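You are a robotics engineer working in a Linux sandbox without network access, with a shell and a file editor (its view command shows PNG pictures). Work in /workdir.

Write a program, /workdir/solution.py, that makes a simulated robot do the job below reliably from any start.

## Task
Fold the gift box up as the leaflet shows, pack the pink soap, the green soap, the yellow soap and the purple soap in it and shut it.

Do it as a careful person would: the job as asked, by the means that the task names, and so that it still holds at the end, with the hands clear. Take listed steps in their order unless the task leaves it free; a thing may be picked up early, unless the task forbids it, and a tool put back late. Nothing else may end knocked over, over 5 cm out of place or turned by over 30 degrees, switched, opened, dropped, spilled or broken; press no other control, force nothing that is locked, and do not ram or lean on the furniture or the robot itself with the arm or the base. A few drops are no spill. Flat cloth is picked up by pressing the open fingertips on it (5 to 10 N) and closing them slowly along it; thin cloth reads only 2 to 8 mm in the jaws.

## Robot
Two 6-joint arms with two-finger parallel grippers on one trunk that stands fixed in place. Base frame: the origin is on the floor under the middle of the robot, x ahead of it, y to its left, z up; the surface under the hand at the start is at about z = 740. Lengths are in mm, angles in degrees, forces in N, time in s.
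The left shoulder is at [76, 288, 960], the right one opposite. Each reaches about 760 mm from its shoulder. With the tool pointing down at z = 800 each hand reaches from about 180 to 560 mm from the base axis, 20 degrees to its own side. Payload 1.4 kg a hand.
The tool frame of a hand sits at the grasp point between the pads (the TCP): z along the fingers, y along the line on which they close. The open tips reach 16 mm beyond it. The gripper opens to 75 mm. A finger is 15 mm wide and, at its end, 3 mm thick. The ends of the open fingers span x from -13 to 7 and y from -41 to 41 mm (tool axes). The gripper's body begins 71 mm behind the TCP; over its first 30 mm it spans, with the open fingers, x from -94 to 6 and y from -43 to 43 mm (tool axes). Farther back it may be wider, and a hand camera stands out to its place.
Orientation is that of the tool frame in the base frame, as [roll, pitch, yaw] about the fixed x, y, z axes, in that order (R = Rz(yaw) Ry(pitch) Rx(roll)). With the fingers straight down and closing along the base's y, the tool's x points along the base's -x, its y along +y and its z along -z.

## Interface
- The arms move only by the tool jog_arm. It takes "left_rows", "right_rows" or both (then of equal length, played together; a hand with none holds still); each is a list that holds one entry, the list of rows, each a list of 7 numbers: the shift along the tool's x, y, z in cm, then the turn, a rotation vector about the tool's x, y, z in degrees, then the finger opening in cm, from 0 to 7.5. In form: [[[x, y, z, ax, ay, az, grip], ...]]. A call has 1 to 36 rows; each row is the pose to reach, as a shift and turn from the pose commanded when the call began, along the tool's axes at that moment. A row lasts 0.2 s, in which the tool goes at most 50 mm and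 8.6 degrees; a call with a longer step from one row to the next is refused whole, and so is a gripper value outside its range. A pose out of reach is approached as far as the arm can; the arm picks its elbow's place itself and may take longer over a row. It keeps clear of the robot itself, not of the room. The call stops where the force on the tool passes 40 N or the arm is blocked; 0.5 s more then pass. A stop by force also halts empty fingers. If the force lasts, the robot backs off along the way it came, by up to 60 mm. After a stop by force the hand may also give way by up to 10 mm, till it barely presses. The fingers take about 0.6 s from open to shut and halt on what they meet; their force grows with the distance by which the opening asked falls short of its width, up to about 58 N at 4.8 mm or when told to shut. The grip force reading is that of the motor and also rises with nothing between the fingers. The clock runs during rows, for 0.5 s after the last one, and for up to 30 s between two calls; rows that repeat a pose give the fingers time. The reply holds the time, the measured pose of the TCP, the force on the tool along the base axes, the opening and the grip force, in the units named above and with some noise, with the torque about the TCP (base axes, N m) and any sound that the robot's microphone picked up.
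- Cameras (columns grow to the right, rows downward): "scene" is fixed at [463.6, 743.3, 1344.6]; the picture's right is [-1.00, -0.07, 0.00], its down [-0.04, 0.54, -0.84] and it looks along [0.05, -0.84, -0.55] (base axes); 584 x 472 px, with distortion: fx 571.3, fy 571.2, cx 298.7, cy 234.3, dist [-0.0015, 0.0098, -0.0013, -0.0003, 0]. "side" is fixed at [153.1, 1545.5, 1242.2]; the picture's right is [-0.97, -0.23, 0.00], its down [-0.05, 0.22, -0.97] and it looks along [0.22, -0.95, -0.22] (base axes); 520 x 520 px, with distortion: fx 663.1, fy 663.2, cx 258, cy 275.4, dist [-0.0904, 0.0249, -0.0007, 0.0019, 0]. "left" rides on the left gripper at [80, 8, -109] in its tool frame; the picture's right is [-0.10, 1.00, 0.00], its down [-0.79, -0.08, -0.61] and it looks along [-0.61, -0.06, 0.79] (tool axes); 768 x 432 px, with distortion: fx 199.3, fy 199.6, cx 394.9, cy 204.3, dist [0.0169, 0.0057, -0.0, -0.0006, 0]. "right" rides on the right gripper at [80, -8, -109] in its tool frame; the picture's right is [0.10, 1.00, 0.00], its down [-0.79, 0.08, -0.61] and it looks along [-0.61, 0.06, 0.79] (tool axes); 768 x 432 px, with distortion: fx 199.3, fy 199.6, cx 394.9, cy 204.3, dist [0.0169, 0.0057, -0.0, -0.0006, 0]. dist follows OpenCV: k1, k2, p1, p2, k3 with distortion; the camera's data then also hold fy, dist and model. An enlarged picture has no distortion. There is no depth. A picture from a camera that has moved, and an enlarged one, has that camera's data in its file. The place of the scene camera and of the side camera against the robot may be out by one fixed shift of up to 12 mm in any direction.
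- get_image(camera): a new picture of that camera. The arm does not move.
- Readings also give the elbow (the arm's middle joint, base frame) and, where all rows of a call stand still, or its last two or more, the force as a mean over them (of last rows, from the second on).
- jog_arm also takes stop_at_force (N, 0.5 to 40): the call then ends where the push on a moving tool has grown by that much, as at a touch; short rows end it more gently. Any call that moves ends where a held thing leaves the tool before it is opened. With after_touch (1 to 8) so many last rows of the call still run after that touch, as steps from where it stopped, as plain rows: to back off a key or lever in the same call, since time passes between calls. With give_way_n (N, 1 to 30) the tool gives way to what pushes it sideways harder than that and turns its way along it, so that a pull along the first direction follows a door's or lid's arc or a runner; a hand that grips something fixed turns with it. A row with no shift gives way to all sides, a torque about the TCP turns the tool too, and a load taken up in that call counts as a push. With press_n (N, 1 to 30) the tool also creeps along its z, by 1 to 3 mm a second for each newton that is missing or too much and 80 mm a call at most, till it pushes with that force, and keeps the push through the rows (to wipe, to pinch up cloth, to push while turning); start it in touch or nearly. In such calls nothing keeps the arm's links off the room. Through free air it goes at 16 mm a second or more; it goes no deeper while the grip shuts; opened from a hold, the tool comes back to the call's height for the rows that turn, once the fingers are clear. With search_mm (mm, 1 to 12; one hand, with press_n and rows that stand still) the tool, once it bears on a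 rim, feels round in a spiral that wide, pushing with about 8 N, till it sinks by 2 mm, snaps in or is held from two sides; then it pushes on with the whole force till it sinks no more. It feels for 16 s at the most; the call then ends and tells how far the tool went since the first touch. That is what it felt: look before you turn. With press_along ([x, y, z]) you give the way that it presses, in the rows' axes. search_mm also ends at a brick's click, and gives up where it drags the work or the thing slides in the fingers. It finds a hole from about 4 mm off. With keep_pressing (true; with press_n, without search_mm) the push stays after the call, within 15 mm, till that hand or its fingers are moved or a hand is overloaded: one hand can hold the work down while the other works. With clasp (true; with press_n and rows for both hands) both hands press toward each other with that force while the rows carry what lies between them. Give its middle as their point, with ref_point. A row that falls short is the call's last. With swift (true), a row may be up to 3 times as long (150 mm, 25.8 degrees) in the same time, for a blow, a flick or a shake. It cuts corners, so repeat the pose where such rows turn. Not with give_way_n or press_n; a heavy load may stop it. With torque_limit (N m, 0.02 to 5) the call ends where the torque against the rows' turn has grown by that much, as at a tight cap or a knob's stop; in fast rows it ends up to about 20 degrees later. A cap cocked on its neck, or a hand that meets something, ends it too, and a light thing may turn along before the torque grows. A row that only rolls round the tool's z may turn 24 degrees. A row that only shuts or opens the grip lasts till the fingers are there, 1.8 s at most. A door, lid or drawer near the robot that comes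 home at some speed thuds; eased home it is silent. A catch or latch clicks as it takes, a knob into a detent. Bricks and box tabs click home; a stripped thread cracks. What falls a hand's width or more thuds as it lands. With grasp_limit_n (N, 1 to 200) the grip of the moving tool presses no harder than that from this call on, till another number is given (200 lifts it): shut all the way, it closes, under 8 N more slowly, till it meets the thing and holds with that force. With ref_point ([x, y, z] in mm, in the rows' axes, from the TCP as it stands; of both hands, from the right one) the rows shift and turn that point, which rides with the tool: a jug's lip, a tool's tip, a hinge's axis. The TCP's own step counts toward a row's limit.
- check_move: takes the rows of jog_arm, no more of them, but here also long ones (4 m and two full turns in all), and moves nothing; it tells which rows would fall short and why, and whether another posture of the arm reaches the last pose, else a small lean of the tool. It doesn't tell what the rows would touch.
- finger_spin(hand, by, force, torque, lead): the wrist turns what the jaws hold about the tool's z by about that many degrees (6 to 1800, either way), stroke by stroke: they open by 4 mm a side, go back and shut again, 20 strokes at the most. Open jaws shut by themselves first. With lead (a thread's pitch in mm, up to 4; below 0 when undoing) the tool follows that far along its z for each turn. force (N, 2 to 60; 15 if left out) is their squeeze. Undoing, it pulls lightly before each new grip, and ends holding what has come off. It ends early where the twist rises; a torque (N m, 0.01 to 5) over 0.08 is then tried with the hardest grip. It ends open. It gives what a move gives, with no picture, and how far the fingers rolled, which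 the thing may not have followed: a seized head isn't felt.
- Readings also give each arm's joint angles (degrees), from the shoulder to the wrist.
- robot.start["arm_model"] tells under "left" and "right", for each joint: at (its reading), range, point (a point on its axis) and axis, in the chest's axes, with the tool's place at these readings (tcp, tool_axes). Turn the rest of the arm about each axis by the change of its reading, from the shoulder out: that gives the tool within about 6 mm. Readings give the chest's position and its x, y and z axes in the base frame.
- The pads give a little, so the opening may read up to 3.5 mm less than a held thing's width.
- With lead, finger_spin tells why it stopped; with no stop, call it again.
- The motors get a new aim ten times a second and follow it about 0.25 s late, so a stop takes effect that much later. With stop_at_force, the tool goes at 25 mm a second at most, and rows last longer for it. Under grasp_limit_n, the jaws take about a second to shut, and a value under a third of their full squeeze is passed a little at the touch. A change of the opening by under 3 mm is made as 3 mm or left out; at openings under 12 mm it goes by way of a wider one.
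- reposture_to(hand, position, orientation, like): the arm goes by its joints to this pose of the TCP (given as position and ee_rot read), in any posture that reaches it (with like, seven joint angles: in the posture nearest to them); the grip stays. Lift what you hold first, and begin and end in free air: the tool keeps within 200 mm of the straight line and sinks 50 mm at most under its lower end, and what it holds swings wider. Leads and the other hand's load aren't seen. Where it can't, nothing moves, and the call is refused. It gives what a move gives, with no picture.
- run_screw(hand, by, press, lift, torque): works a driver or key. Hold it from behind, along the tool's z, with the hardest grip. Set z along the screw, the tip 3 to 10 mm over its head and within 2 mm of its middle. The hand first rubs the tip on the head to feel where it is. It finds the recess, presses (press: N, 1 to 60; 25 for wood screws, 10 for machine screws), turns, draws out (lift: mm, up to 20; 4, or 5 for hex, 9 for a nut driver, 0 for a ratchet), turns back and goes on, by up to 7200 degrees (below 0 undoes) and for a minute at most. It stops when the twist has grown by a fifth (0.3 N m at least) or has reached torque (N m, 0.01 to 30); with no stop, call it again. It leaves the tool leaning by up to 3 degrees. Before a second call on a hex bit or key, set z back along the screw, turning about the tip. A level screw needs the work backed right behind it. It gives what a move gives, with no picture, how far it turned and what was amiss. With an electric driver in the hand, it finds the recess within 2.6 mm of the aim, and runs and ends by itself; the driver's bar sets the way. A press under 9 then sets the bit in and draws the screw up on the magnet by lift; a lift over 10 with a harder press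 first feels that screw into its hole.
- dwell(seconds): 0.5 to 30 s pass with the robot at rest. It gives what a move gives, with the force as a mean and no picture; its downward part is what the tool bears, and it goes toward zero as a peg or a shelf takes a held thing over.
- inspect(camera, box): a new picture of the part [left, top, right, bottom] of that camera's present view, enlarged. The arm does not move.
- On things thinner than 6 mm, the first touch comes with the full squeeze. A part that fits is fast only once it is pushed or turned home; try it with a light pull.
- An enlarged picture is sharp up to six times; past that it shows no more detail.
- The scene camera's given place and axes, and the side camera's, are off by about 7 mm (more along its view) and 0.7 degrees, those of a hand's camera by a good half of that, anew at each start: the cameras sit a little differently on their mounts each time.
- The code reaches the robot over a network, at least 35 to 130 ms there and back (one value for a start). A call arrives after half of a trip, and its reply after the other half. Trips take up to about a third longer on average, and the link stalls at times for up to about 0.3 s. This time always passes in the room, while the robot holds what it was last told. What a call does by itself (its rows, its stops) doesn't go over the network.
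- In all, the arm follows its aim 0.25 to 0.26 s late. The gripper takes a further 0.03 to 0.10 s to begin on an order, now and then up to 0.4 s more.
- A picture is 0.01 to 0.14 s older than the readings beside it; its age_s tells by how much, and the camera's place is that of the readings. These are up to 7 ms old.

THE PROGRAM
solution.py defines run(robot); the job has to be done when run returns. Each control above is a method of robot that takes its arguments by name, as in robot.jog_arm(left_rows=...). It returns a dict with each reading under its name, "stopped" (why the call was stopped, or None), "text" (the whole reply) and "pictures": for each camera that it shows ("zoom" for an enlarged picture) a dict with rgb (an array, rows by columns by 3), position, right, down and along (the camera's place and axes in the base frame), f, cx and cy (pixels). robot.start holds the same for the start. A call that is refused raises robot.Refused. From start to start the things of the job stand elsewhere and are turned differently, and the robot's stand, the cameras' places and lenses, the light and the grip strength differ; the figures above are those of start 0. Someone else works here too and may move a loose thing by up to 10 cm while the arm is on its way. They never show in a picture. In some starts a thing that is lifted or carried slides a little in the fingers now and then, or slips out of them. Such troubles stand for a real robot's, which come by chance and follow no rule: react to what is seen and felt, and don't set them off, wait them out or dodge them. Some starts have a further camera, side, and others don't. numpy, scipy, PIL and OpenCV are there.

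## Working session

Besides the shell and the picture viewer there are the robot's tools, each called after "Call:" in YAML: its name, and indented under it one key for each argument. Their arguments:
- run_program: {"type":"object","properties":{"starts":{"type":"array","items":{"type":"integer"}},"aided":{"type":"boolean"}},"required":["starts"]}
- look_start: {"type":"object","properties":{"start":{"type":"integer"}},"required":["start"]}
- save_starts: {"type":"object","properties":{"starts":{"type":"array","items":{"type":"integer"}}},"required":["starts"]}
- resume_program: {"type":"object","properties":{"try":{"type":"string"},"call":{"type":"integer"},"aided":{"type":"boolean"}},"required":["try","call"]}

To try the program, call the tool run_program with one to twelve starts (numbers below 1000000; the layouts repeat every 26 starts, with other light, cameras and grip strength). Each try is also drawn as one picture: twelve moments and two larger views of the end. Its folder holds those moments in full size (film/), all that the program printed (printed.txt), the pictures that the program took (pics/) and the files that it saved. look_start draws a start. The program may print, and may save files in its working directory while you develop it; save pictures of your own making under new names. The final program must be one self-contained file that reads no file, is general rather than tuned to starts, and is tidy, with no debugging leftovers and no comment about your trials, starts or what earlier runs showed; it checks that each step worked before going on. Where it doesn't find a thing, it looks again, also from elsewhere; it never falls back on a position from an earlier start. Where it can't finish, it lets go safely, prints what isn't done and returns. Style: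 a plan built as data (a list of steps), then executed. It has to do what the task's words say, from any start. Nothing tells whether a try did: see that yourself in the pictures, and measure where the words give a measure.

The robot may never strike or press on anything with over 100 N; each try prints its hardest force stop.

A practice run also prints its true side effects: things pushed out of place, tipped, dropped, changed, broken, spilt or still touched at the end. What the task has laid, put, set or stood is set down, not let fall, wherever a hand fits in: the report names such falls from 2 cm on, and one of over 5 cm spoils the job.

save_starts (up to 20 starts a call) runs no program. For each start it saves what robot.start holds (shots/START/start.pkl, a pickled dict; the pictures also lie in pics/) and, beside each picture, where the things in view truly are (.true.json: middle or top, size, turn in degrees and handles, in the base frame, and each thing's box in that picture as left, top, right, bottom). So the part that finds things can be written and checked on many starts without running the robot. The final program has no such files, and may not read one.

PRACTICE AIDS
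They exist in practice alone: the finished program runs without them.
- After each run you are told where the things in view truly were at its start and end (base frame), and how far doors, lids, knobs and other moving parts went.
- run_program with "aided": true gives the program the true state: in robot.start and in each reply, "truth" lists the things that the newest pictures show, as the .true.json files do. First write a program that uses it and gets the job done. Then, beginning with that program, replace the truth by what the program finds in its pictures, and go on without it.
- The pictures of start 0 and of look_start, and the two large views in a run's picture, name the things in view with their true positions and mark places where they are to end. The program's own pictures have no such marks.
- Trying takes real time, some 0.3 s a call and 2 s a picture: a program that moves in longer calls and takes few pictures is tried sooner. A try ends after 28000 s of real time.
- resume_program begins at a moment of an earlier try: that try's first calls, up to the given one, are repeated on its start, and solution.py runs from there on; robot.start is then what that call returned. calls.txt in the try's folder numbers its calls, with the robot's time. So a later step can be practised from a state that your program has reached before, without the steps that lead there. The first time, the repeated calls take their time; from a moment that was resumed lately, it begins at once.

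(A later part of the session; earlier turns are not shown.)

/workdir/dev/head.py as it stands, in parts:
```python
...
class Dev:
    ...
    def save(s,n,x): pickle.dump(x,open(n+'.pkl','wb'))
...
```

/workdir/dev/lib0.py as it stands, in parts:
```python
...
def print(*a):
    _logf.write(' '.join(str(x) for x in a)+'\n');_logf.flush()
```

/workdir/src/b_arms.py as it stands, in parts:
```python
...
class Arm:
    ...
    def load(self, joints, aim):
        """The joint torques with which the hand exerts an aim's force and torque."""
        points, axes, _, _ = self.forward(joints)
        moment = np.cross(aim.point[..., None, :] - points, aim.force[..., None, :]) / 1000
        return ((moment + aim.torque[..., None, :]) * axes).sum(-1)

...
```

```bash
cd /workdir && cat src/g_planner.py src/i_packing.py
```

```text
# ---------------------------------------------------------------- choosing how and where

DOABLE, FAIR, GOOD = 3.0, 4.5, 8.0  # the rating that will do, and those the box is moved for
GRID = np.stack(np.mgrid[260:661:20, -140:421:20, -180:180:10], -1).astype(float)
NEW_GRIP = 300.0  # taking hold of the box counts as much as sliding it this far


@dataclass(frozen=True, eq=False)
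class Way:
    """How a hand could do its part of a step.

    aims are its most telling poses in the box frame, the first of them in free air.
    From detail the step makes all the others. Unless an arm is named, either may do it.
    """
    cost: float
    aims: list
    detail: tuple
    arm: Arm = None


class Hand:
    """An arm that does its part of a step, with aims given in the box frame."""

    def __init__(self, work, arm, way):
        self.work, self.arm, self.way = work, arm, way
        self.frame = placement(work.box.pose)

    def placed(self, aims):
        return [aim.placed(*self.frame) for aim in aims]

    def follow(self, *aims, **options):
        self.work.move({self.arm: self.placed(aims)}, **options)

    def follow_with(self, other, others_aims, *aims, **options):
        ways = {self.arm: self.placed(aims), other.arm: other.placed(others_aims)}
        self.work.move(ways, **options)

    def tie(self, aim, turn=False):
        """Move the frame so that the hand is at this aim just where it has got to."""
        actual = self.arm.actual(aim.at)
        axes = actual.axes @ aim.axes.T if turn else self.frame[1]
        self.frame = actual.point - axes @ aim.point, axes
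        self.arm.aim = actual if turn else actual.but(axes=self.arm.aim.axes)

    def press(self, aim):
        """Land gently on something and then take up the aim's force."""
        light = aim.but(force=aim.force * 3 / norm(aim.force), torque=ZERO)
        self.follow(aim.unloaded().shifted(-2 * light.force), aim.unloaded(), light, light, aim, step=15)

    def grasp(self, aim):
        """Take a wall of the box between the fingers."""
        self.follow(aim.but(gap=self.arm.aim.gap))
        self.follow(*[aim] * 4, grasp_limit_n=45)

    def let_go(self, gap=30.0):
        self.work.let_go(self.arm, gap)


def rating(work, arm, way, poses):
    """How well a way suits an arm with the box at each of some poses."""
    values = np.full(len(poses), COMFORT)
    for aim in way.aims[::-1]:
        alive = np.flatnonzero(values > 0)
        if alive.size:
            origin, axes = placement(poses[alive])
            balls = placed_balls(aim)
            middles = origin[:, None] + balls[:, :3] @ np.swapaxes(axes, 1, 2)
            margins = [values[alive], arm.spare(aim.placed(origin, axes)),
                       work.table.clearance(middles, balls[:, 3]).min(1) / 2]
            if aim.force[2] < 0:
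                margins.append(work.table.footing(middles[:, :2]).min(1) + 8)
            values[alive] = np.min(margins, axis=0)
    return values


def clear_ways(box, ways):
    """The ways on which the hand's body comes up to the box without touching it."""
    points = np.pad(Box(ZERO, box.angles).points() - UP * TABLE, ((0, 0), (0, 1)))
    return [way for way in ways
            if all(apart(placed_balls(aim)[6:], points) > 0 for aim in way.aims[:2])]


def castings(work, step):
    """Each choice of arms for a step, as a list of (arm, the ways of its part)."""
    for parts in step.options(work):
        parts = [clear_ways(work.box, ways) for ways in parts]
        for arms in itertools.permutations(work.arms, len(parts)):
            own = [[way for way in ways if way.arm in (None, arm)] for arm, ways in zip(arms, parts)]
            if all(own):
                yield list(zip(arms, own))


def best_ways(work, step, pose, least):
    """The best list of (arm, way) for a step with the box at a pose, or None."""
    best, best_value = None, -np.inf
    for casting in castings(work, step):
        ranked = []
        for arm, ways in casting:
            rated = [(value - way.cost, arm, way) for way in ways
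                     if (value := rating(work, arm, way, pose[None])[0]) >= least]
            ranked.append([(value, (arm, way), np.vstack([
                arm.balls(aim.placed(*placement(pose)), PADDING) for aim in way.aims]))
                for value, arm, way in sorted(rated, key=lambda entry: -entry[0])[:16]])
        for entries in itertools.product(*ranked):
            values, choice, balls = zip(*entries)
            if sum(values) + 10 <= best_value:
                continue
            room = min(apart(*balls) / 2, 20) if len(balls) == 2 else 20
            if room >= least and sum(values) + room / 2 > best_value:
                best, best_value = choice, sum(values) + room / 2
    return best


def suitability(work, step, poses, least):
    """At which poses of the box each hand of a step has a way that is rated so well."""
    suited = np.zeros(len(poses), bool)
    for casting in castings(work, step):
        alive = ~suited
        if len(casting) == 2:
            alive &= casting[0][0].side * cos_sin(poses[:, 2])[0] > 0.2
        for arm, ways in casting:
            wanting = alive.copy()
            for way in sorted(ways, key=lambda way: way.cost)[:40]:
                wanting[wanting] = rating(work, arm, way, poses[wanting]) < least
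            alive &= ~wanting
        suited |= alive
    return suited


def tolls(work, poses, start):
    """What it costs to slide the box through each pose; infinite where it must not be."""
    def measures(part):
        origins, axes = placement(part)
        points = origins[:, None] + outline @ np.swapaxes(axes, 1, 2)
        footing = np.minimum(work.table.footing(origins), work.table.footing(points.mean(1)) + 10)
        return work.table.clearance(points).min(1), footing, (work.table.footing(points) < 0).mean(1)

    outline = Box(ZERO, work.box.angles).points()[::4] - UP * TABLE
    room, footing, overhang = np.hstack([measures(part) for part in np.array_split(poses, 20)])
    allowed = (room >= min(10, room[start])) & (footing >= min(45, footing[start]))
    return np.where(allowed, 1 + np.maximum(30 - room, 0) / 6 + 4 * overhang, np.inf)


def slides(toll, turning):
    """All slides between neighbouring poses of the grid: from, to and at what cost."""
    index = np.arange(toll.size).reshape(GRID.shape[:3])
    padded = np.pad(index, ((1, 1), (1, 1), (0, 0)), mode='edge')
    edges = []
    for step in itertools.product((-1, 0, 1), (-1, 0, 1), (-1, 0, 1) if turning else (0,)):
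        target = np.roll(padded, step, (0, 1, 2))[1:-1, 1:-1].ravel()
        cost = (toll + toll[target]) / 2 * (norm(vec(20, 20, 22) * step) + 1)
        edges.append(np.c_[index.ravel(), target, cost][np.isfinite(cost)])
    return np.unique(np.vstack(edges), axis=0).T


def first_leg(work, steps, later, mover, least):
    """Find the best place for one of some steps and for later ones, and the first hold on the way.

    Gives the arm, its way and the poses through which it is to slide the box, or None.
    """
    poses = GRID.reshape(-1, 3)
    start = norm(poses - vec(*work.box.pose[:2], wrapped(work.box.pose[2]))).argmin()
    poses = poses + work.box.pose - poses[start]
    toll = tolls(work, poses, start)
    allowed = np.flatnonzero(np.isfinite(toll))
    sources, targets, costs = slides(toll, mover.turning)
    holds = [(arm, way) for (arm, ways), in castings(work, mover) for way in ways]
    edges = []
    for layer, (arm, way) in enumerate(holds, 1):
        rated = np.zeros(len(poses))
        rated[allowed] = rating(work, arm, way, poses[allowed])
        held = np.flatnonzero((rated > least) | (rated > DOABLE) & (norm(poses - poses[start]) < 40))
        inside = np.isin(sources, held) & np.isin(targets, held)
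        shift = layer * len(poses)
        price = NEW_GRIP / 2 + 8 * (way.cost + COMFORT - rated[held])
        edges += [np.c_[sources + shift, targets + shift, costs][inside], np.c_[held, held + shift, price]]
    sources, targets, costs = np.vstack(edges).T
    size = (len(holds) + 1) * len(poses)
    graph = sparse.csr_matrix((costs, (sources.astype(int), targets.astype(int))), (size, size))
    costs, before = dijkstra(graph, False, start, True)
    goals = np.flatnonzero(np.isfinite(costs[:len(poses)]) & (costs[:len(poses)] > 0))
    count = np.zeros(len(poses))
    count[goals] = sum(suitability(work, step, poses[goals], least).astype(int) for step in steps)
    goals = np.flatnonzero(count)
    count[goals] += sum(0.7 * suitability(work, step, poses[goals], least) for step in later)
    around = ndimage.uniform_filter(count.reshape(GRID.shape[:3]), 3, mode=('nearest', 'nearest', 'wrap'))
    values = costs[goals] + 100 * toll[goals] - NEW_GRIP * around.ravel()[goals]
    refused = []
    for goal in goals[values.argsort()]:
        if len(refused) > 25 or any(norm(poses[goal] - pose) < 35 for pose in refused):
            continue
        if any(best_ways(work, step, poses[goal], least) for step in steps):
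            path = [goal]
            while path[0] != start:
                path.insert(0, before[path[0]])
            leg = np.array(list(itertools.takewhile(lambda node: node >= len(poses), path[1:])))
            dev.log('  route to', poses[goal], 'holds', sum(node < len(poses) for node in path) - 1, 'suits', count[goal], 'of', len(goals), 'refused', len(refused))  #D
            return *holds[leg[0] // len(poses) - 1], poses[leg % len(poses)]
        refused.append(poses[goal])
    return None


# ---------------------------------------------------------------- the packing

SPOTS = np.mgrid[-49:50:3, -23:29:3].reshape(2, -1).T.astype(float)  # clear of the wings and the flap

# Points on the outside of two fingers that release a soap, from their end.
FINGERS = np.array([(x, side * (RELEASING / 2 + np.interp(back, [0, 30, 75], [2.5, 8, 25])), -back)
                    for back in range(0, 64, 3) for side in (-1, 1)
                    for x in np.linspace(-6 - 0.85 * back, 6, 4)])


@dataclass(frozen=True)
class Pack(Step):
    """Fetch a soap and set it down in the box, on the free spot nearest to its slot."""
    colour: str
    slot: tuple
    in_turn = True

    def __str__(self):
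        return f'pack the {self.colour} soap'

    def done(self, work):
        """A soap that lies in the way of the lid is laid anew if fingers fit round it."""
        if self.colour not in work.packed:
            return False
        well_in = (abs(work.packed[self.colour] - [0, 3]) < [57, 31]).all()
        return well_in or work.setbacks[self] > 3 or not self.taking(work)

    def prepare(self, work):
        if self.colour not in work.soaps:
            work.find_soap(self.colour)

    def arm(self, work):
        return min(work.arms, key=lambda arm: norm(arm.base - work.soaps[self.colour]))

    def others(self, places):
        return [place for colour, place in places.items() if colour != self.colour]

    def room(self, work, axes, spots):
        """How well fingers round a soap at each spot in the box keep off the walls and the other soaps."""
        points = FINGERS @ axes.T + UP * (CARD + 5)
        inside, low = (spots[:, None] + points[points[:, 2] < height, :2]
                       for height in (RIM + 3, CARD + SOAP_HEIGHT + 2))
        gaps = [([83, 50] - abs(inside - [0, 2])).min((1, 2))]
        gaps += [norm(low - place).min(1) - SOAP_RADIUS - 3 for place in self.others(work.packed)]
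        return np.min(gaps, axis=0)

    def taking(self, work):
        """The best aim at which open fingers stand round the soap, or None."""
        arm, top, spot = self.arm(work), work.soaps[self.colour], work.packed.get(self.colour)
        things = [(*(other - UP * SOAP_HEIGHT / 2), SOAP_RADIUS) for other in self.others(work.soaps)]
        things = np.vstack([np.pad(work.box.points(), ((0, 0), (0, 1))), *things])
        best, best_value = None, -np.inf
        for closing, tilt in itertools.product(range(0, 360, 10), range(-42, 1, 3)):
            aim = Aim(top - UP * (SOAP_HEIGHT - 7), leaning(0, 0, closing, tilt),
                      TAKING if spot is None else RELEASING + 4)
            spare = min(arm.spare(aim), arm.spare(above(aim, 30)))
            if spare > 0:
                balls = arm.balls(aim)
                body = balls[norm(balls[:, :3] - aim.point) > 80]
                if spot is None:
                    room = apart(balls, things) + 6
                else:
                    room = self.room(work, placement(work.box.pose)[1].T @ aim.axes, spot[None])[0] + 4
                    room = min(room, apart(body, things))
                room = min(room, work.table.clearance(body[:, :3], body[:, 3]).min())
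                value = min(spare, room, GOOD) - 0.2 * abs(tilt + 20) + 0.1 * (spare + min(room, 20))
                if room > 0 and value > best_value:
                    best, best_value = aim, value
        return best

    def options(self, work):
        taking = self.taking(work)
        if not taking:
            return []
        held = np.degrees(np.arccos(-taking.axes[2, 2]))
        turns = [(leaning(0, 0, closing, -tilt), abs(tilt - held)) for closing in range(0, 360, 15)
                 for tilt in (28, 20, 12, 4) if abs(tilt - held) < 24]
        rooms = np.minimum([self.room(work, axes, SPOTS) for axes, _ in turns], 0)
        for place in self.others(work.packed):
            rooms = np.minimum(rooms, norm(SPOTS - place) - 2 * SOAP_RADIUS - 6)
        best = (np.sort(rooms, axis=0)[-6:].mean(0) - 0.1 * norm(SPOTS - self.slot)).argmax()
        ways = []
        for (axes, askew), room in zip(turns, rooms[:, best]):
            aim = Aim(vec(*SPOTS[best], CARD + 5), axes, HOLDING)
            if room > -5:
                ways.append(Way(0.15 * askew - 2 * room, [above(aim, 62), aim.but(gap=RELEASING)],
                                (aim,), self.arm(work)))
        return [(ways,)]

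    def fetch(self, work, hand):
        arm = hand.arm
        for attempt in range(4):
            work.find_soap(self.colour)
            expected, aim = work.soaps[self.colour], self.taking(work)
            if not aim or self.arm(work) is not arm:
                raise Setback(f'the {self.colour} soap is out of reach')
            work.travel(arm, arm.lifted(aim, 75))
            seen = self.colour in work.spot_soaps(expected, 55)
            shift = work.soaps[self.colour] - expected
            if norm(shift) < 12 and (seen or attempt):
                aim = aim.shifted(shift)
                work.move({arm: [above(aim, 24)]})
                work.settle(arm)
                work.move({arm: [aim]})
                dev.soap('round', work, arm, self.colour)  #D
                return work.take_up(arm, aim.but(gap=HOLDING))
        raise Setback(f'the {self.colour} soap does not stay where it is')

    def act(self, work, hand):
        aim, = hand.placed(hand.way.detail)
        work.set_down(hand.arm, aim, leeway=15)
        dev.soap('set', work, hand.arm, self.colour)  #D
        work.soaps[self.colour] = vec(*aim.point[:2], SOAP_TOP)

    def check(self, work):
        work.look()
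        work.find_soap(self.colour)
```

View /workdir/runs/071_start127/film.png

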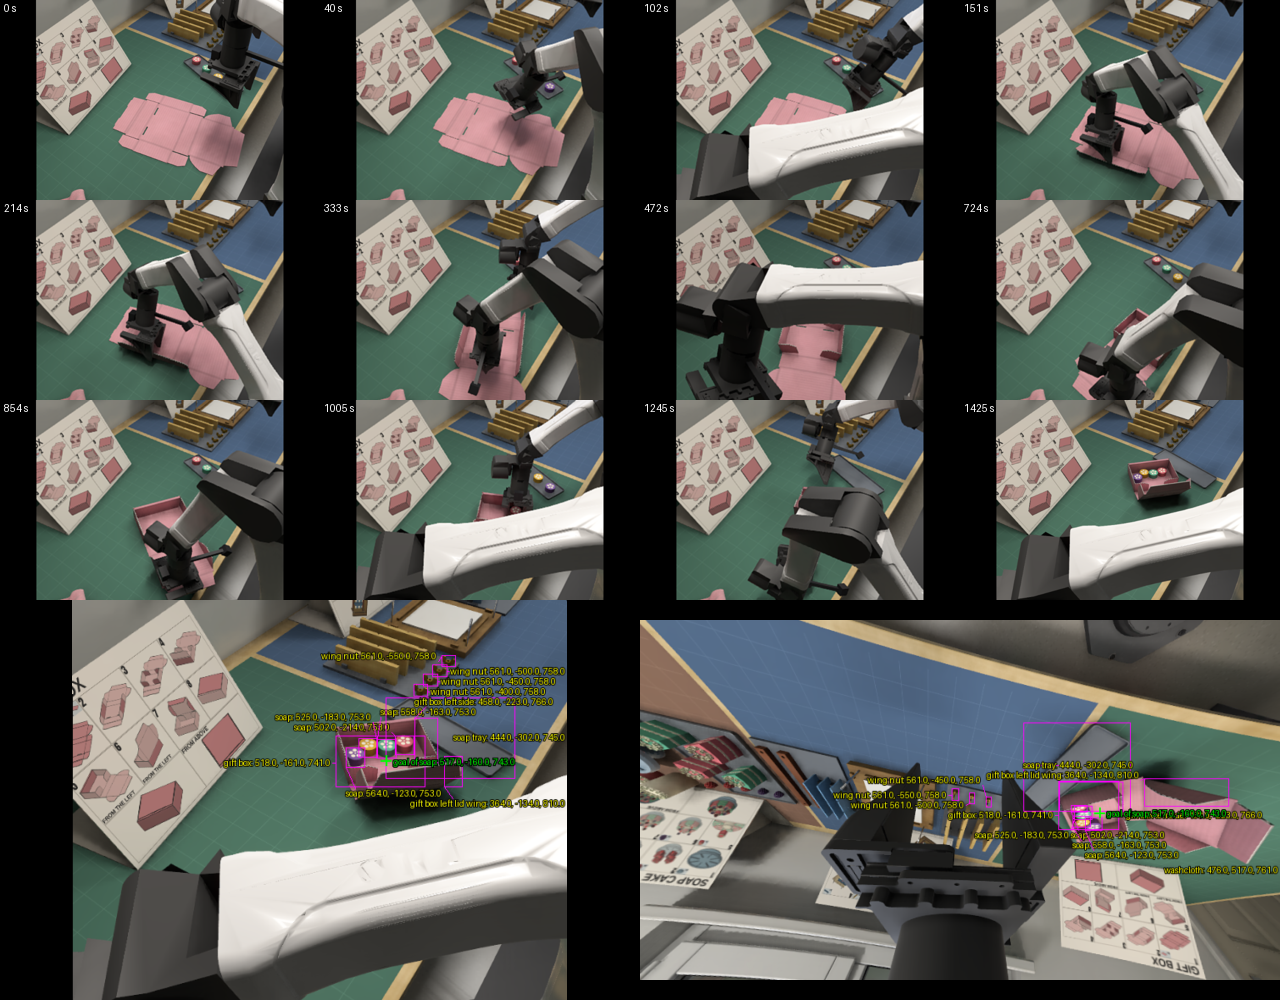

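```bash
cd /workdir && ls runs/071_start127 | head; wc -l runs/071_start127/calls.txt; ls runs/071_start127/pics | wc -l; awk 'NR>=1' runs/071_start127/calls.txt | tail -150 | cut -c1-220 | head -150; cat runs/071_start127/printed.txt; cat tmp/fin.py
```

```text
calls.txt
film
film.png
pics
printed.txt
solution.py
937 runs/071_start127/calls.txt
736
788 1129.7 s jog_arm
789 1130.7 s jog_arm
790 1132.7 s jog_arm
791 1139.5 s jog_arm
792 1142.4 s jog_arm
793 1143.6 s jog_arm
794 1144.6 s jog_arm
795 1145.9 s jog_arm
796 1146.8 s jog_arm
797 1147.8 s jog_arm
798 1150.0 s jog_arm
799 1152.2 s jog_arm
800 1155.7 s dwell
801 1156.7 s jog_arm
802 1157.4 s jog_arm
803 1158.6 s jog_arm
804 1164.0 s jog_arm
805 1169.0 s jog_arm
806 1169.1 s inspect
807 1169.2 s inspect
808 1169.3 s inspect
809 1174.6 s jog_arm
810 1179.0 s jog_arm
811 1179.1 s inspect
812 1179.2 s inspect
813 1179.2 s inspect
814 1180.1 s jog_arm
815 1181.1 s jog_arm
816 1182.0 s jog_arm
817 1182.8 s jog_arm
818 1183.8 s jog_arm
819 1184.7 s jog_arm
820 1185.7 s jog_arm
821 1187.7 s jog_arm
822 1194.5 s jog_arm
823 1197.5 s jog_arm
824 1198.7 s jog_arm
825 1199.6 s jog_arm
826 1200.9 s jog_arm
827 1201.9 s jog_arm
828 1202.8 s jog_arm
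829 1205.0 s jog_arm
830 1207.2 s jog_arm
831 1210.8 s dwell
832 1211.7 s jog_arm
833 1212.5 s jog_arm
834 1213.7 s jog_arm
835 1219.1 s jog_arm
836 1224.2 s jog_arm
837 1224.2 s inspect
838 1224.3 s inspect
839 1224.4 s inspect
840 1231.8 s jog_arm
841 1231.8 s inspect
842 1231.9 s inspect
843 1232.0 s inspect
844 1237.4 s jog_arm
845 1241.8 s jog_arm
846 1245.4 s jog_arm
847 1245.5 s inspect
848 1245.6 s inspect
849 1245.6 s inspect
850 1246.5 s jog_arm
851 1247.3 s jog_arm
852 1249.2 s jog_arm
853 1256.6 s jog_arm
854 1259.6 s jog_arm
855 1260.8 s jog_arm
856 1261.8 s jog_arm
857 1263.0 s jog_arm
858 1263.9 s jog_arm
859 1265.0 s jog_arm
860 1267.2 s jog_arm
861 1269.3 s jog_arm
862 1272.9 s dwell
863 1273.9 s jog_arm
864 1274.7 s jog_arm
865 1275.8 s jog_arm
866 1281.3 s jog_arm
867 1286.3 s jog_arm
868 1286.4 s inspect
869 1286.5 s inspect
870 1286.6 s inspect
871 1291.5 s jog_arm
872 1297.9 s jog_arm
873 1298.0 s inspect
874 1298.1 s inspect
875 1298.2 s inspect
876 1299.0 s jog_arm
877 1300.0 s jog_arm
878 1301.0 s jog_arm
879 1302.0 s jog_arm
880 1302.7 s jog_arm
881 1303.8 s jog_arm
882 1305.8 s jog_arm
883 1312.6 s jog_arm
884 1315.5 s jog_arm
885 1316.7 s jog_arm
886 1317.7 s jog_arm
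887 1318.9 s jog_arm
888 1319.9 s jog_arm
889 1320.9 s jog_arm
890 1323.1 s jog_arm
891 1325.3 s jog_arm
892 1328.8 s dwell
893 1329.8 s jog_arm
894 1330.6 s jog_arm
895 1331.5 s jog_arm
896 1333.1 s jog_arm
897 1333.9 s jog_arm
898 1335.1 s jog_arm
899 1336.3 s jog_arm
900 1337.1 s jog_arm
901 1338.1 s jog_arm
902 1339.0 s jog_arm
903 1345.5 s jog_arm
904 1349.3 s jog_arm
905 1349.3 s inspect
906 1349.4 s inspect
907 1349.5 s inspect
908 1356.4 s jog_arm
909 1356.4 s inspect
910 1356.5 s inspect
911 1356.6 s inspect
912 1361.3 s jog_arm
913 1361.4 s inspect
914 1361.5 s inspect
915 1361.5 s inspect
916 1372.3 s jog_arm
917 1373.0 s jog_arm
918 1374.0 s jog_arm
919 1378.7 s jog_arm
920 1378.8 s inspect
921 1378.9 s inspect
922 1379.0 s inspect
923 1387.8 s inspect
924 1387.8 s inspect
925 1387.9 s inspect
926 1396.6 s inspect
927 1396.7 s inspect
928 1396.8 s inspect
929 1406.0 s inspect
930 1406.0 s inspect
931 1406.1 s inspect
932 1415.1 s inspect
933 1415.2 s inspect
934 1415.3 s inspect
935 1424.7 s inspect
936 1424.8 s inspect
937 1424.8 s inspect
Stopped: it did not work to raise the back wall. Not done: raise the back wall, shut the lid
# helpers to replay pictures of a final-build run
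exec(open('/workdir/tmp/pre2.py').read())
def pic_of(d,n):
    j=json.load(open(f'{d}/pics/{n:03d}_zoom.json'));j['rgb']=np.array(Image.open(f'{d}/pics/{n:03d}_zoom.png').convert('RGB'));return j
class Fake:
    class Refused(Exception): pass
    def __init__(s,start,pics): s.start=start;s.pics=list(pics)
    def inspect(s,camera,box): return {'pictures':{'zoom':s.pics.pop(0)}}
```

```bash
cd /workdir && cat src/b_arms.py
```

```text
# ---------------------------------------------------------------- arms

LIMITS = np.array([[-148, 173], [-88, 118], [22, 175], [-88, 88], [2, 178], [-118, 118]])
UPPER_ARM, FOREARM, WRIST_LINK, ELBOW_BEND = 264.0, 252.3, 74.2, 13.76
WRIST = vec(-44.2, 0, -166.1)  # the wrist's middle in the tool frame
SERVO_GIVE = np.degrees(1 / vec(78, 78, 78, 10.5, 10.5, 10.5))  # degrees per N m, as read
HIDDEN_GIVE = vec(0.05, 0.05, 0.05, 0.7, 0.6, 0.5)  # degrees per N m that no reading shows
FRICTION = vec(0.12, 0.35, 0.3, 0.22, 0.22, 0.2)  # how far friction leaves a joint short
MAX_LEAD, MAX_TWIST = 105.0, 23.0  # a command farther from the hand reads as a blocked arm
TRUNK = 162.0  # the hands stay ahead of this x
PADDING = 12.0  # the arms' links keep this much farther from each other
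COMFORT = 12.0  # spare degrees, or spare pairs of mm, beyond which no pose is preferred

# An arm's errors, their usual values and their spread: joint offsets, sag under its own
# weight (degrees per N m), and shift and turn of its camera and of its foot.
USUAL_ERRORS = np.array([[0] * 6, [0, 0.05, -0.03, 0.6, 0.7, 0], [0] * 6, [0, 0, 0, 0, -0.7, 0]])
ERROR_SPREAD = np.array([[1, 1, 1, 2.5, 2.5, 2.5], [0.01, 0.03, 0.05, 0.25, 0.25, 0.1],
                         [4, 4, 4, 0.25, 0.25, 0.25], [6, 3, 2, 0.3, 0.5, 0.01]])

# Corners of a hand's body and camera in the tool frame.
HULL = np.array([(x, side * width, z) for side in (-1, 1) for x, width, z in (
    (102, 25, -90), (102, 25, -130), (-102, 75, -55), (8, 75, -50), (-44, 40, -200))], float)


def hand_balls(gap):
    """Balls (x, y, z, radius) that cover a hand, in the tool frame."""
    fingers = [(x, y + gap / 2, z, r) for x, y, z, r in (
        (0, 1, 8, 8), (-11, 3, -12, 17), (-24, 7, -38, 27), (-68, 8, -66, 24), (-14, 8, -66, 22))]
    paired = fingers + [(-72, 30, -84, 22), (-14, 30, -84, 22)]
    single = [(-44, 0, -80, 26), (-44, 0, -120, 40), (-44, 0, -166, 44),
              (30, 0, -115, 20), (80, 0, -109, 30)]
    return np.array([(x, side * y, z, r) for x, y, z, r in paired for side in (-1, 1)] + single)


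def placed_balls(aim):
    balls = hand_balls(aim.gap)
    return np.c_[balls[:, :3] @ aim.axes.T + aim.tcp, balls[:, 3]]


def apart(first, second):
    """The distance between two sets of balls."""
    centres = norm(first[:, None, :3] - second[None, :, :3])
    return (centres - first[:, None, 3] - second[None, :, 3]).min()


class Arm:
    """One arm's kinematics, its calibration and what it was last told."""

    def __init__(self, name, start):
        self.name = name
        self.side = 1 if name == 'right' else -1
        self.base = vec(60, -300 * self.side, 960)
        self.offset, self.sag, self.mount, self.foot = USUAL_ERRORS
        self.heading = np.zeros(6)
        self.read(start)
        eye, axes = camera_pose(start['pictures'][name])
        tcp, tool = self.reading
        self.camera = tool.T @ (eye - tcp), tool.T @ axes
        self.aim = Aim(tcp, tool, self.gap, ZERO)
        self.resume()

    def read(self, reply):
        tool = Rotation.from_euler('xyz', reply[self.name + '_ee_rot'], degrees=True)
        self.reading = vec(*reply[self.name + '_position']), tool.as_matrix()
        self.joints = self.inverse(*self.reading)
        self.gap = min(75.0, max(0.0, reply[self.name + '_finger_gap']))
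        self.push = -vec(*reply[self.name + '_ft_force'])

    def resume(self):
        """Go on from where the hand is, after the robot has dropped its command."""
        self.command = self.reading
        self.aim = self.aim.unloaded()
        self.aim = self.actual().but(gap=self.gap)

    def forward(self, joints):
        """Joint points, joint axes, TCP and tool axes for one or many sets of joint angles."""
        q = np.radians(joints)[..., None]
        yaw = self.side * q[..., 0, :]
        out, across = np.cos(yaw) * X + np.sin(yaw) * Y, np.cos(yaw) * Y - np.sin(yaw) * X

        def along(pitch):
            return np.sin(pitch) * out + np.cos(pitch) * UP

        pitch = q[..., 1, :] + q[..., 2, :] + q[..., 3, :]
        shoulder = self.base + 20 * out
        elbow = shoulder + UPPER_ARM * along(q[..., 1, :])
        fore = elbow + FOREARM * along(q[..., 1, :] + q[..., 2, :] - np.radians(ELBOW_BEND))
        wrist = fore + WRIST_LINK * along(pitch)
        unrolled = along(pitch + np.pi / 2)
        z = along(pitch) * np.sin(q[..., 4, :]) + self.side * across * np.cos(q[..., 4, :])
        roll = self.side * q[..., 5, :]
        x = unrolled * np.cos(roll) + np.cross(z, unrolled) * np.sin(roll)
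        tool = np.stack([x, np.cross(z, x), z], -1)
        points = np.stack([shoulder - 20 * out, shoulder, elbow, fore, wrist, wrist], -2)
        axes = np.stack([self.side * UP + 0 * out, across, across, across,
                         self.side * unrolled, self.side * z], -2)
        return points, axes, wrist - tool @ WRIST, tool

    def inverse(self, tcp, tool):
        """Elbow-up joint angles; out of reach, the elbow's angle falls below its limit."""
        wrist = tcp + tool @ WRIST - self.base
        yaw = np.arctan2(wrist[..., 1], wrist[..., 0])
        c, s = np.cos(yaw), np.sin(yaw)
        z = tool[..., 2]
        pitch = np.arctan2(z[..., 0] * c + z[..., 1] * s, z[..., 2]) % (2 * np.pi)
        sideways = np.arcsin(np.clip(z[..., 1] * c - z[..., 0] * s, -1, 1))
        out = norm(wrist[..., :2]) - 20 - WRIST_LINK * np.sin(pitch)
        up = wrist[..., 2] - WRIST_LINK * np.cos(pitch)
        fold = (out ** 2 + up ** 2 - UPPER_ARM ** 2 - FOREARM ** 2) / (2 * UPPER_ARM * FOREARM)
        bend = np.arccos(np.clip(fold, -1, 1))
        shoulder = np.arctan2(out, up) - np.arctan2(FOREARM * np.sin(bend),
                                                    UPPER_ARM + FOREARM * np.cos(bend))
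        elbow = bend + np.radians(ELBOW_BEND) - np.maximum(fold - 1, 0)
        unrolled = np.stack([np.cos(pitch) * c, np.cos(pitch) * s, -np.sin(pitch)], -1)
        roll = np.arctan2((np.cross(unrolled, tool[..., 0]) * z).sum(-1),
                          (unrolled * tool[..., 0]).sum(-1))
        return np.degrees(np.stack([self.side * yaw, shoulder, elbow, pitch - shoulder - elbow,
                                    np.pi / 2 - self.side * sideways, self.side * roll], -1))

    def weight(self, joints):
        """The torque of the arm's own weight at each joint."""
        points, axes, tcp, tool = self.forward(joints)
        upper, fore, wrist = np.moveaxis((points[..., 1:4, :] + points[..., 2:5, :]) / 2, -2, 0)
        torque = 0
        for last, middle, newtons in ((1, upper, 11.8), (2, fore, 9.3), (3, wrist, 4.4),
                                      (5, tcp + tool @ vec(-44, 0, -110), 8.8)):
            moment = np.cross(middle[..., None, :] - points, -UP * newtons / 1000)
            torque = torque + (moment * axes).sum(-1) * (np.arange(6) <= last)
        return torque

    def load(self, joints, aim):
        """The joint torques with which the hand exerts an aim's force and torque."""
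        points, axes, _, _ = self.forward(joints)
        moment = np.cross(aim.point[..., None, :] - points, aim.force[..., None, :]) / 1000
        return ((moment + aim.torque[..., None, :]) * axes).sum(-1)

    def true_pose(self, joints, load=0):
        """Where the tool truly is when the joints read so."""
        tcp, tool = self.forward(joints + self.offset + self.sag * self.weight(joints)
                                 - HIDDEN_GIVE * load)[2:]
        tilt = rot(self.foot[3:])
        return self.base + self.foot[:3] + tilt @ (tcp - self.base), tilt @ tool

    def joints_behind(self, picture):
        """What the joints read when the hand's camera took a picture."""
        eye, axes = camera_pose(picture)
        tool = axes @ self.camera[1].T
        return self.inverse(eye - tool @ self.camera[0], tool)

    def true_camera(self, joints):
        tcp, tool = self.true_pose(joints, self.load(joints, self.aim))
        eye, axes = self.camera
        return tcp + tool @ (eye + self.mount[:3]), tool @ rot(self.mount[3:]) @ axes

    def actual(self, at=None):
        """The present aim, moved to where the hand has truly got to."""
        tcp, tool = self.true_pose(self.joints, self.load(self.joints, self.aim))
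        at = self.aim.at if at is None else at
        return self.aim.but(point=tcp + tool @ at, axes=tool, at=at)

    def spare(self, aim):
        """How well one or many aims suit the arm: the least of its margins, at most COMFORT."""
        joints = self.inverse(aim.tcp - self.foot[:3], aim.axes)
        states = [joints]
        if aim.force.any():
            states.append(joints + self.load(joints, aim) * (SERVO_GIVE + HIDDEN_GIVE))
        states = np.array(states) - self.offset
        tcp, tool = self.forward(states)[2:]
        rearmost = tcp[..., 0] + (tool[..., 0, :] @ HULL.T).min(-1)
        margins = [np.minimum(states - LIMITS[:, 0], LIMITS[:, 1] - states).min(-1),
                   (rearmost - TRUNK) / 2, (MAX_LEAD + 8 - norm(tcp - tcp[0])) / 2]
        return np.minimum(np.min(margins, axis=(0, 1)), COMFORT)

    def balls(self, aim, padding=0):
        """Balls that cover the whole arm at an aim; those of its links may be padded."""
        points, axes, _, _ = self.forward(self.inverse(aim.tcp, aim.axes))
        links = [(*(points[link] + (points[link + 1] - points[link]) * k / count), 48 + padding)
                 for link, count in ((1, 6), (2, 6), (3, 2)) for k in range(count)]
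        housings = [(*points[2], 48 + 2.5 * padding), (*(points[4] - 60 * self.side * axes[4]), 44)]
        return np.vstack([links, housings, placed_balls(aim)])

    def joints_at(self, aim):
        """What the joints read at an aim, and the torques they bear there."""
        tilt = rot(self.foot[3:]).T
        aim = aim.placed(self.base - tilt @ (self.base + self.foot[:3]), tilt)
        joints = self.inverse(aim.tcp, aim.axes)
        load = self.load(joints, aim)
        return joints - self.offset - self.sag * self.weight(joints) + HIDDEN_GIVE * load, load

    def aim_at(self, joints, gap=75.0):
        return Aim(*self.forward(joints)[2:], gap, ZERO)

    def lifted(self, aim, height):
        """An aim raised to a height over the table, or as far as the arm gets."""
        for rise in np.arange(TABLE + height - aim.point[2], 0, -10):
            if self.spare(aim.shifted(UP * rise)) > 2:
                return aim.shifted(UP * rise)
        return aim

    def arc(self, goal, height):
        """A way to a goal: up to a height over the table, across by the joints and down."""
        ends = [self.lifted(aim, height) for aim in (self.aim.unloaded(), goal)]
        first, last = (self.inverse(aim.tcp, aim.axes) for aim in ends)
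        across = []
        for joints in np.linspace(first, last, 3 + int(abs(last - first).max() / 12))[1:-1]:
            while self.forward(joints)[2][2] < TABLE + height + TIP[2]:
                joints[1] -= 1
            aim = self.aim_at(joints, goal.gap)
            rearmost = aim.tcp[0] + (HULL @ aim.axes[0]).min()
            across.append(aim.shifted(X * max(0, TRUNK + 20 - rearmost)))
        return [ends[0], *across, ends[1], goal]

    def within_limits(self, joints, at):
        """Joint angles within their limits that keep a point of the tool in place, if not its axes."""
        def pose(angles):
            tcp, tool = self.forward(angles)[2:]
            return np.r_[tcp + tool @ at, 45 * tool.ravel()]

        low, high = (LIMITS + [-1, 1]).T
        clipped, wanted = np.clip(joints, low, high), pose(joints)
        if (clipped == joints).all():
            return joints
        return least_squares(lambda angles: pose(angles) - wanted, clipped, bounds=(low, high),
                             method='dogbox', xtol=1e-4).x

    def commands(self, way, step, turn):
        """Poses to command, one a row, that take the hand through the aims of a way."""
        poses = []
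        before, _ = self.joints_at(self.aim.unloaded())
        for goal in way:
            start = self.aim
            count = max(1, norm(goal.point - start.tcp - start.axes @ goal.at) / step,
                        norm(rotation_vector(start.axes.T @ goal.axes)) / turn,
                        norm(goal.force - start.force) / 7,
                        abs(goal.gap - start.gap) / step / 1.2 if goal.gap else 0)
            for part in np.linspace(0, 1, int(np.ceil(count)) + 1)[1:]:
                aim = start.toward(goal, part)
                free, _ = self.joints_at(aim.unloaded())
                beyond = np.maximum(LIMITS[:, 0] - free, free - LIMITS[:, 1]).max()
                if beyond > (14 if aim.force.any() else 30):
                    raise Setback(f'a pose is out of reach of the {self.name} arm')
                self.heading = np.where(abs(free - before) > 0.03, np.sign(free - before),
                                        self.heading)
                before = free
                lead = self.load(free + self.offset, aim) * (SERVO_GIVE + HIDDEN_GIVE)
                (here, there), (tool, turned) = self.forward(np.stack([free, free + lead]))[2:]
                lead /= max(1, norm(there - here) / MAX_LEAD,
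                            norm(rotation_vector(tool.T @ turned)) / MAX_TWIST)
                told = self.within_limits(free + lead + FRICTION * self.heading, aim.at)
                poses.append((*self.forward(told)[2:], aim.gap))
            self.aim = goal
        return self.within_row_limits(poses)

    def within_row_limits(self, poses):
        rows = []
        tcp, tool = self.command
        for next_tcp, next_tool, gap in poses:
            turn = rotation_vector(tool.T @ next_tool)
            count = int(max(norm(next_tcp - tcp) / 47, norm(turn) / 8.2)) + 1
            rows += [(tcp + (next_tcp - tcp) * k / count, tool @ rot(turn * k / count), gap)
                     for k in range(1, count + 1)]
            tcp, tool = next_tcp, next_tool
        return rows


class Body:
    """The robot's two arms, moved by aims in the base frame."""

    def __init__(self, robot):
        self.robot = robot
        self.arms = [Arm(name, robot.start) for name in ('left', 'right')]
        self.clicks = 0

    def other(self, arm):
        return self.arms[arm is self.arms[0]]

    def take_in(self, reply):
        for arm in self.arms:
            arm.read(reply)
        heard = reply['text'].partition('heard:')[2].partition('\n')[0]
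        self.clicks += heard.count('click')
        dev.reply(self, reply)  #D

    def wait(self, seconds):
        self.take_in(self.robot.dwell(seconds=seconds))

    def move(self, ways, step=12, turn=5, **options):
        """Take the hands through their ways together, by so many mm and degrees a row."""
        aims = {arm: arm.aim for arm in ways}
        try:
            rows = {arm: arm.commands(way, step, turn) for arm, way in ways.items()}
        except Setback:
            for arm in ways:
                arm.aim = aims[arm]
            raise
        length = max(map(len, rows.values()))
        for first in range(0, length, 36):
            self.play({arm: (poses + poses[-1:] * (length - len(poses)))[first:first + 36]
                       for arm, poses in rows.items()}, options)

    def play(self, poses, options):
        """Have the robot go through some rows of poses."""
        def row(arm, point, axes, gap):
            tcp, tool = arm.command
            return [*(tool.T @ (point - tcp) / 10).tolist(), *rotation_vector(tool.T @ axes).tolist(),
                    float(np.clip(gap, 0, 75)) / 10]

        rows = {arm.name + '_rows': [[row(arm, *pose) for pose in poses[arm]]] for arm in poses}
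        try:
            reply = self.robot.jog_arm(**rows, **options)
        except self.robot.Refused as refusal:
            for arm in poses:
                arm.aim = arm.actual().unloaded().but(gap=arm.gap)
            raise Setback(f'a move was refused ({refusal})') from refusal
        for arm in poses:
            arm.command = poses[arm][-1][:2]
        self.take_in(reply)
        if reply['stopped'] or 'out of reach' in reply['text']:
            for arm in poses:
                arm.resume()
            trouble = Slip if 'held thing left' in reply['text'] else Setback
            raise trouble(f"the arm stopped ({reply['stopped'] or 'out of reach'})")

    def settle(self, arm):
        """In free air, make up for what friction has left over."""
        for _ in range(3):
            if norm(arm.actual().point - arm.aim.point) < 1.8:
                break
            arm.command = arm.forward(arm.joints + FRICTION * arm.heading)[2:]
            short = arm.joints_at(arm.aim)[0] - arm.joints
            arm.heading = np.where(abs(short) > 0.15, np.sign(short), arm.heading)
            self.move({arm: [arm.aim] * 2})
        dev.log('    settled', arm.name, _, arm.actual().point - arm.aim.point)  #D

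    def let_go(self, arm, gap):
        """Ease off where the hand has got to, open it so wide and draw it back."""
        for opening in (arm.aim.gap, gap):
            arm.aim = arm.aim.but(point=arm.actual(TIP).point, at=TIP, axes=arm.actual().axes)
            options = {'grasp_limit_n': 200} if opening == gap else {}
            self.move({arm: [arm.aim.unloaded().but(gap=opening)]}, **options)
        self.move({arm: [arm.aim.drawn_back(50)]}, step=25)
```

```bash
cd /workdir && ls runs/071_start127/pics | tail -30; cat runs/071_start127/pics/$(ls runs/071_start127/pics | grep json | tail -1); cat > tmp/sheet.py <<'E'
# contact sheet of the pictures of a run: sheet.py dir t0 t1 [camera]
import sys,json,glob
import numpy as np
from PIL import Image,ImageDraw
d,t0,t1=sys.argv[1],float(sys.argv[2]),float(sys.argv[3]); cams=sys.argv[4] if len(sys.argv)>4 else 'slr'
calls=[l.split() for l in open(d+'/calls.txt')]
ins=[(int(c[0]),float(c[1])) for c in calls if c[3]=='inspect']
files=sorted(glob.glob(d+'/pics/*_zoom.png'))
print(len(ins),len(files))
out=[]
for (n,t),f in zip(ins,files):
    if t0<=t<=t1:
        j=json.load(open(f[:-3]+'json'))
        p=j['position']
        cam='s' if p[2]>1250 else 'h'
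        if cam=='s' and 's' in cams or cam=='h' and ('l' in cams or 'r' in cams):
            out.append((n,t,f))
W,H=(320,240) if len(out)<=30 else (256,192)
cols=5 if len(out)<=30 else 6
im=Image.new('RGB',(W*cols,H*((len(out)+cols-1)//cols)))
for k,(n,t,f) in enumerate(out):
    a=Image.open(f).convert('RGB');a.thumbnail((W,H));dr=ImageDraw.Draw(a);dr.text((2,2),f'{n} {t:.0f}s {f[-12:-9]}',fill=(255,255,0))
    im.paste(a,(W*(k%cols),H*(k//cols)))
im.save('/workdir/tmp/o.png');print(len(out))
E
python3 tmp/sheet.py runs/071_start127 1060 1300
```

```text
982_zoom.json
982_zoom.png
984_zoom.json
984_zoom.png
985_zoom.json
985_zoom.png
986_zoom.json
986_zoom.png
987_zoom.json
987_zoom.png
988_zoom.json
988_zoom.png
989_zoom.json
989_zoom.png
990_zoom.json
990_zoom.png
991_zoom.json
991_zoom.png
992_zoom.json
992_zoom.png
993_zoom.json
993_zoom.png
994_zoom.json
994_zoom.png
995_zoom.json
995_zoom.png
996_zoom.json
996_zoom.png
997_zoom.json
997_zoom.png
{"position": [207.8, -539.6, 1088.2], "right": [-0.1773, 0.9731, -0.1474], "down": [0.6881, 0.2296, 0.6884], "along": [0.7036, 0.0206, -0.7103], "f": 494.1, "cx": -112.8, "cy": 136.5, "age_s": 0.034}364 364
48
```

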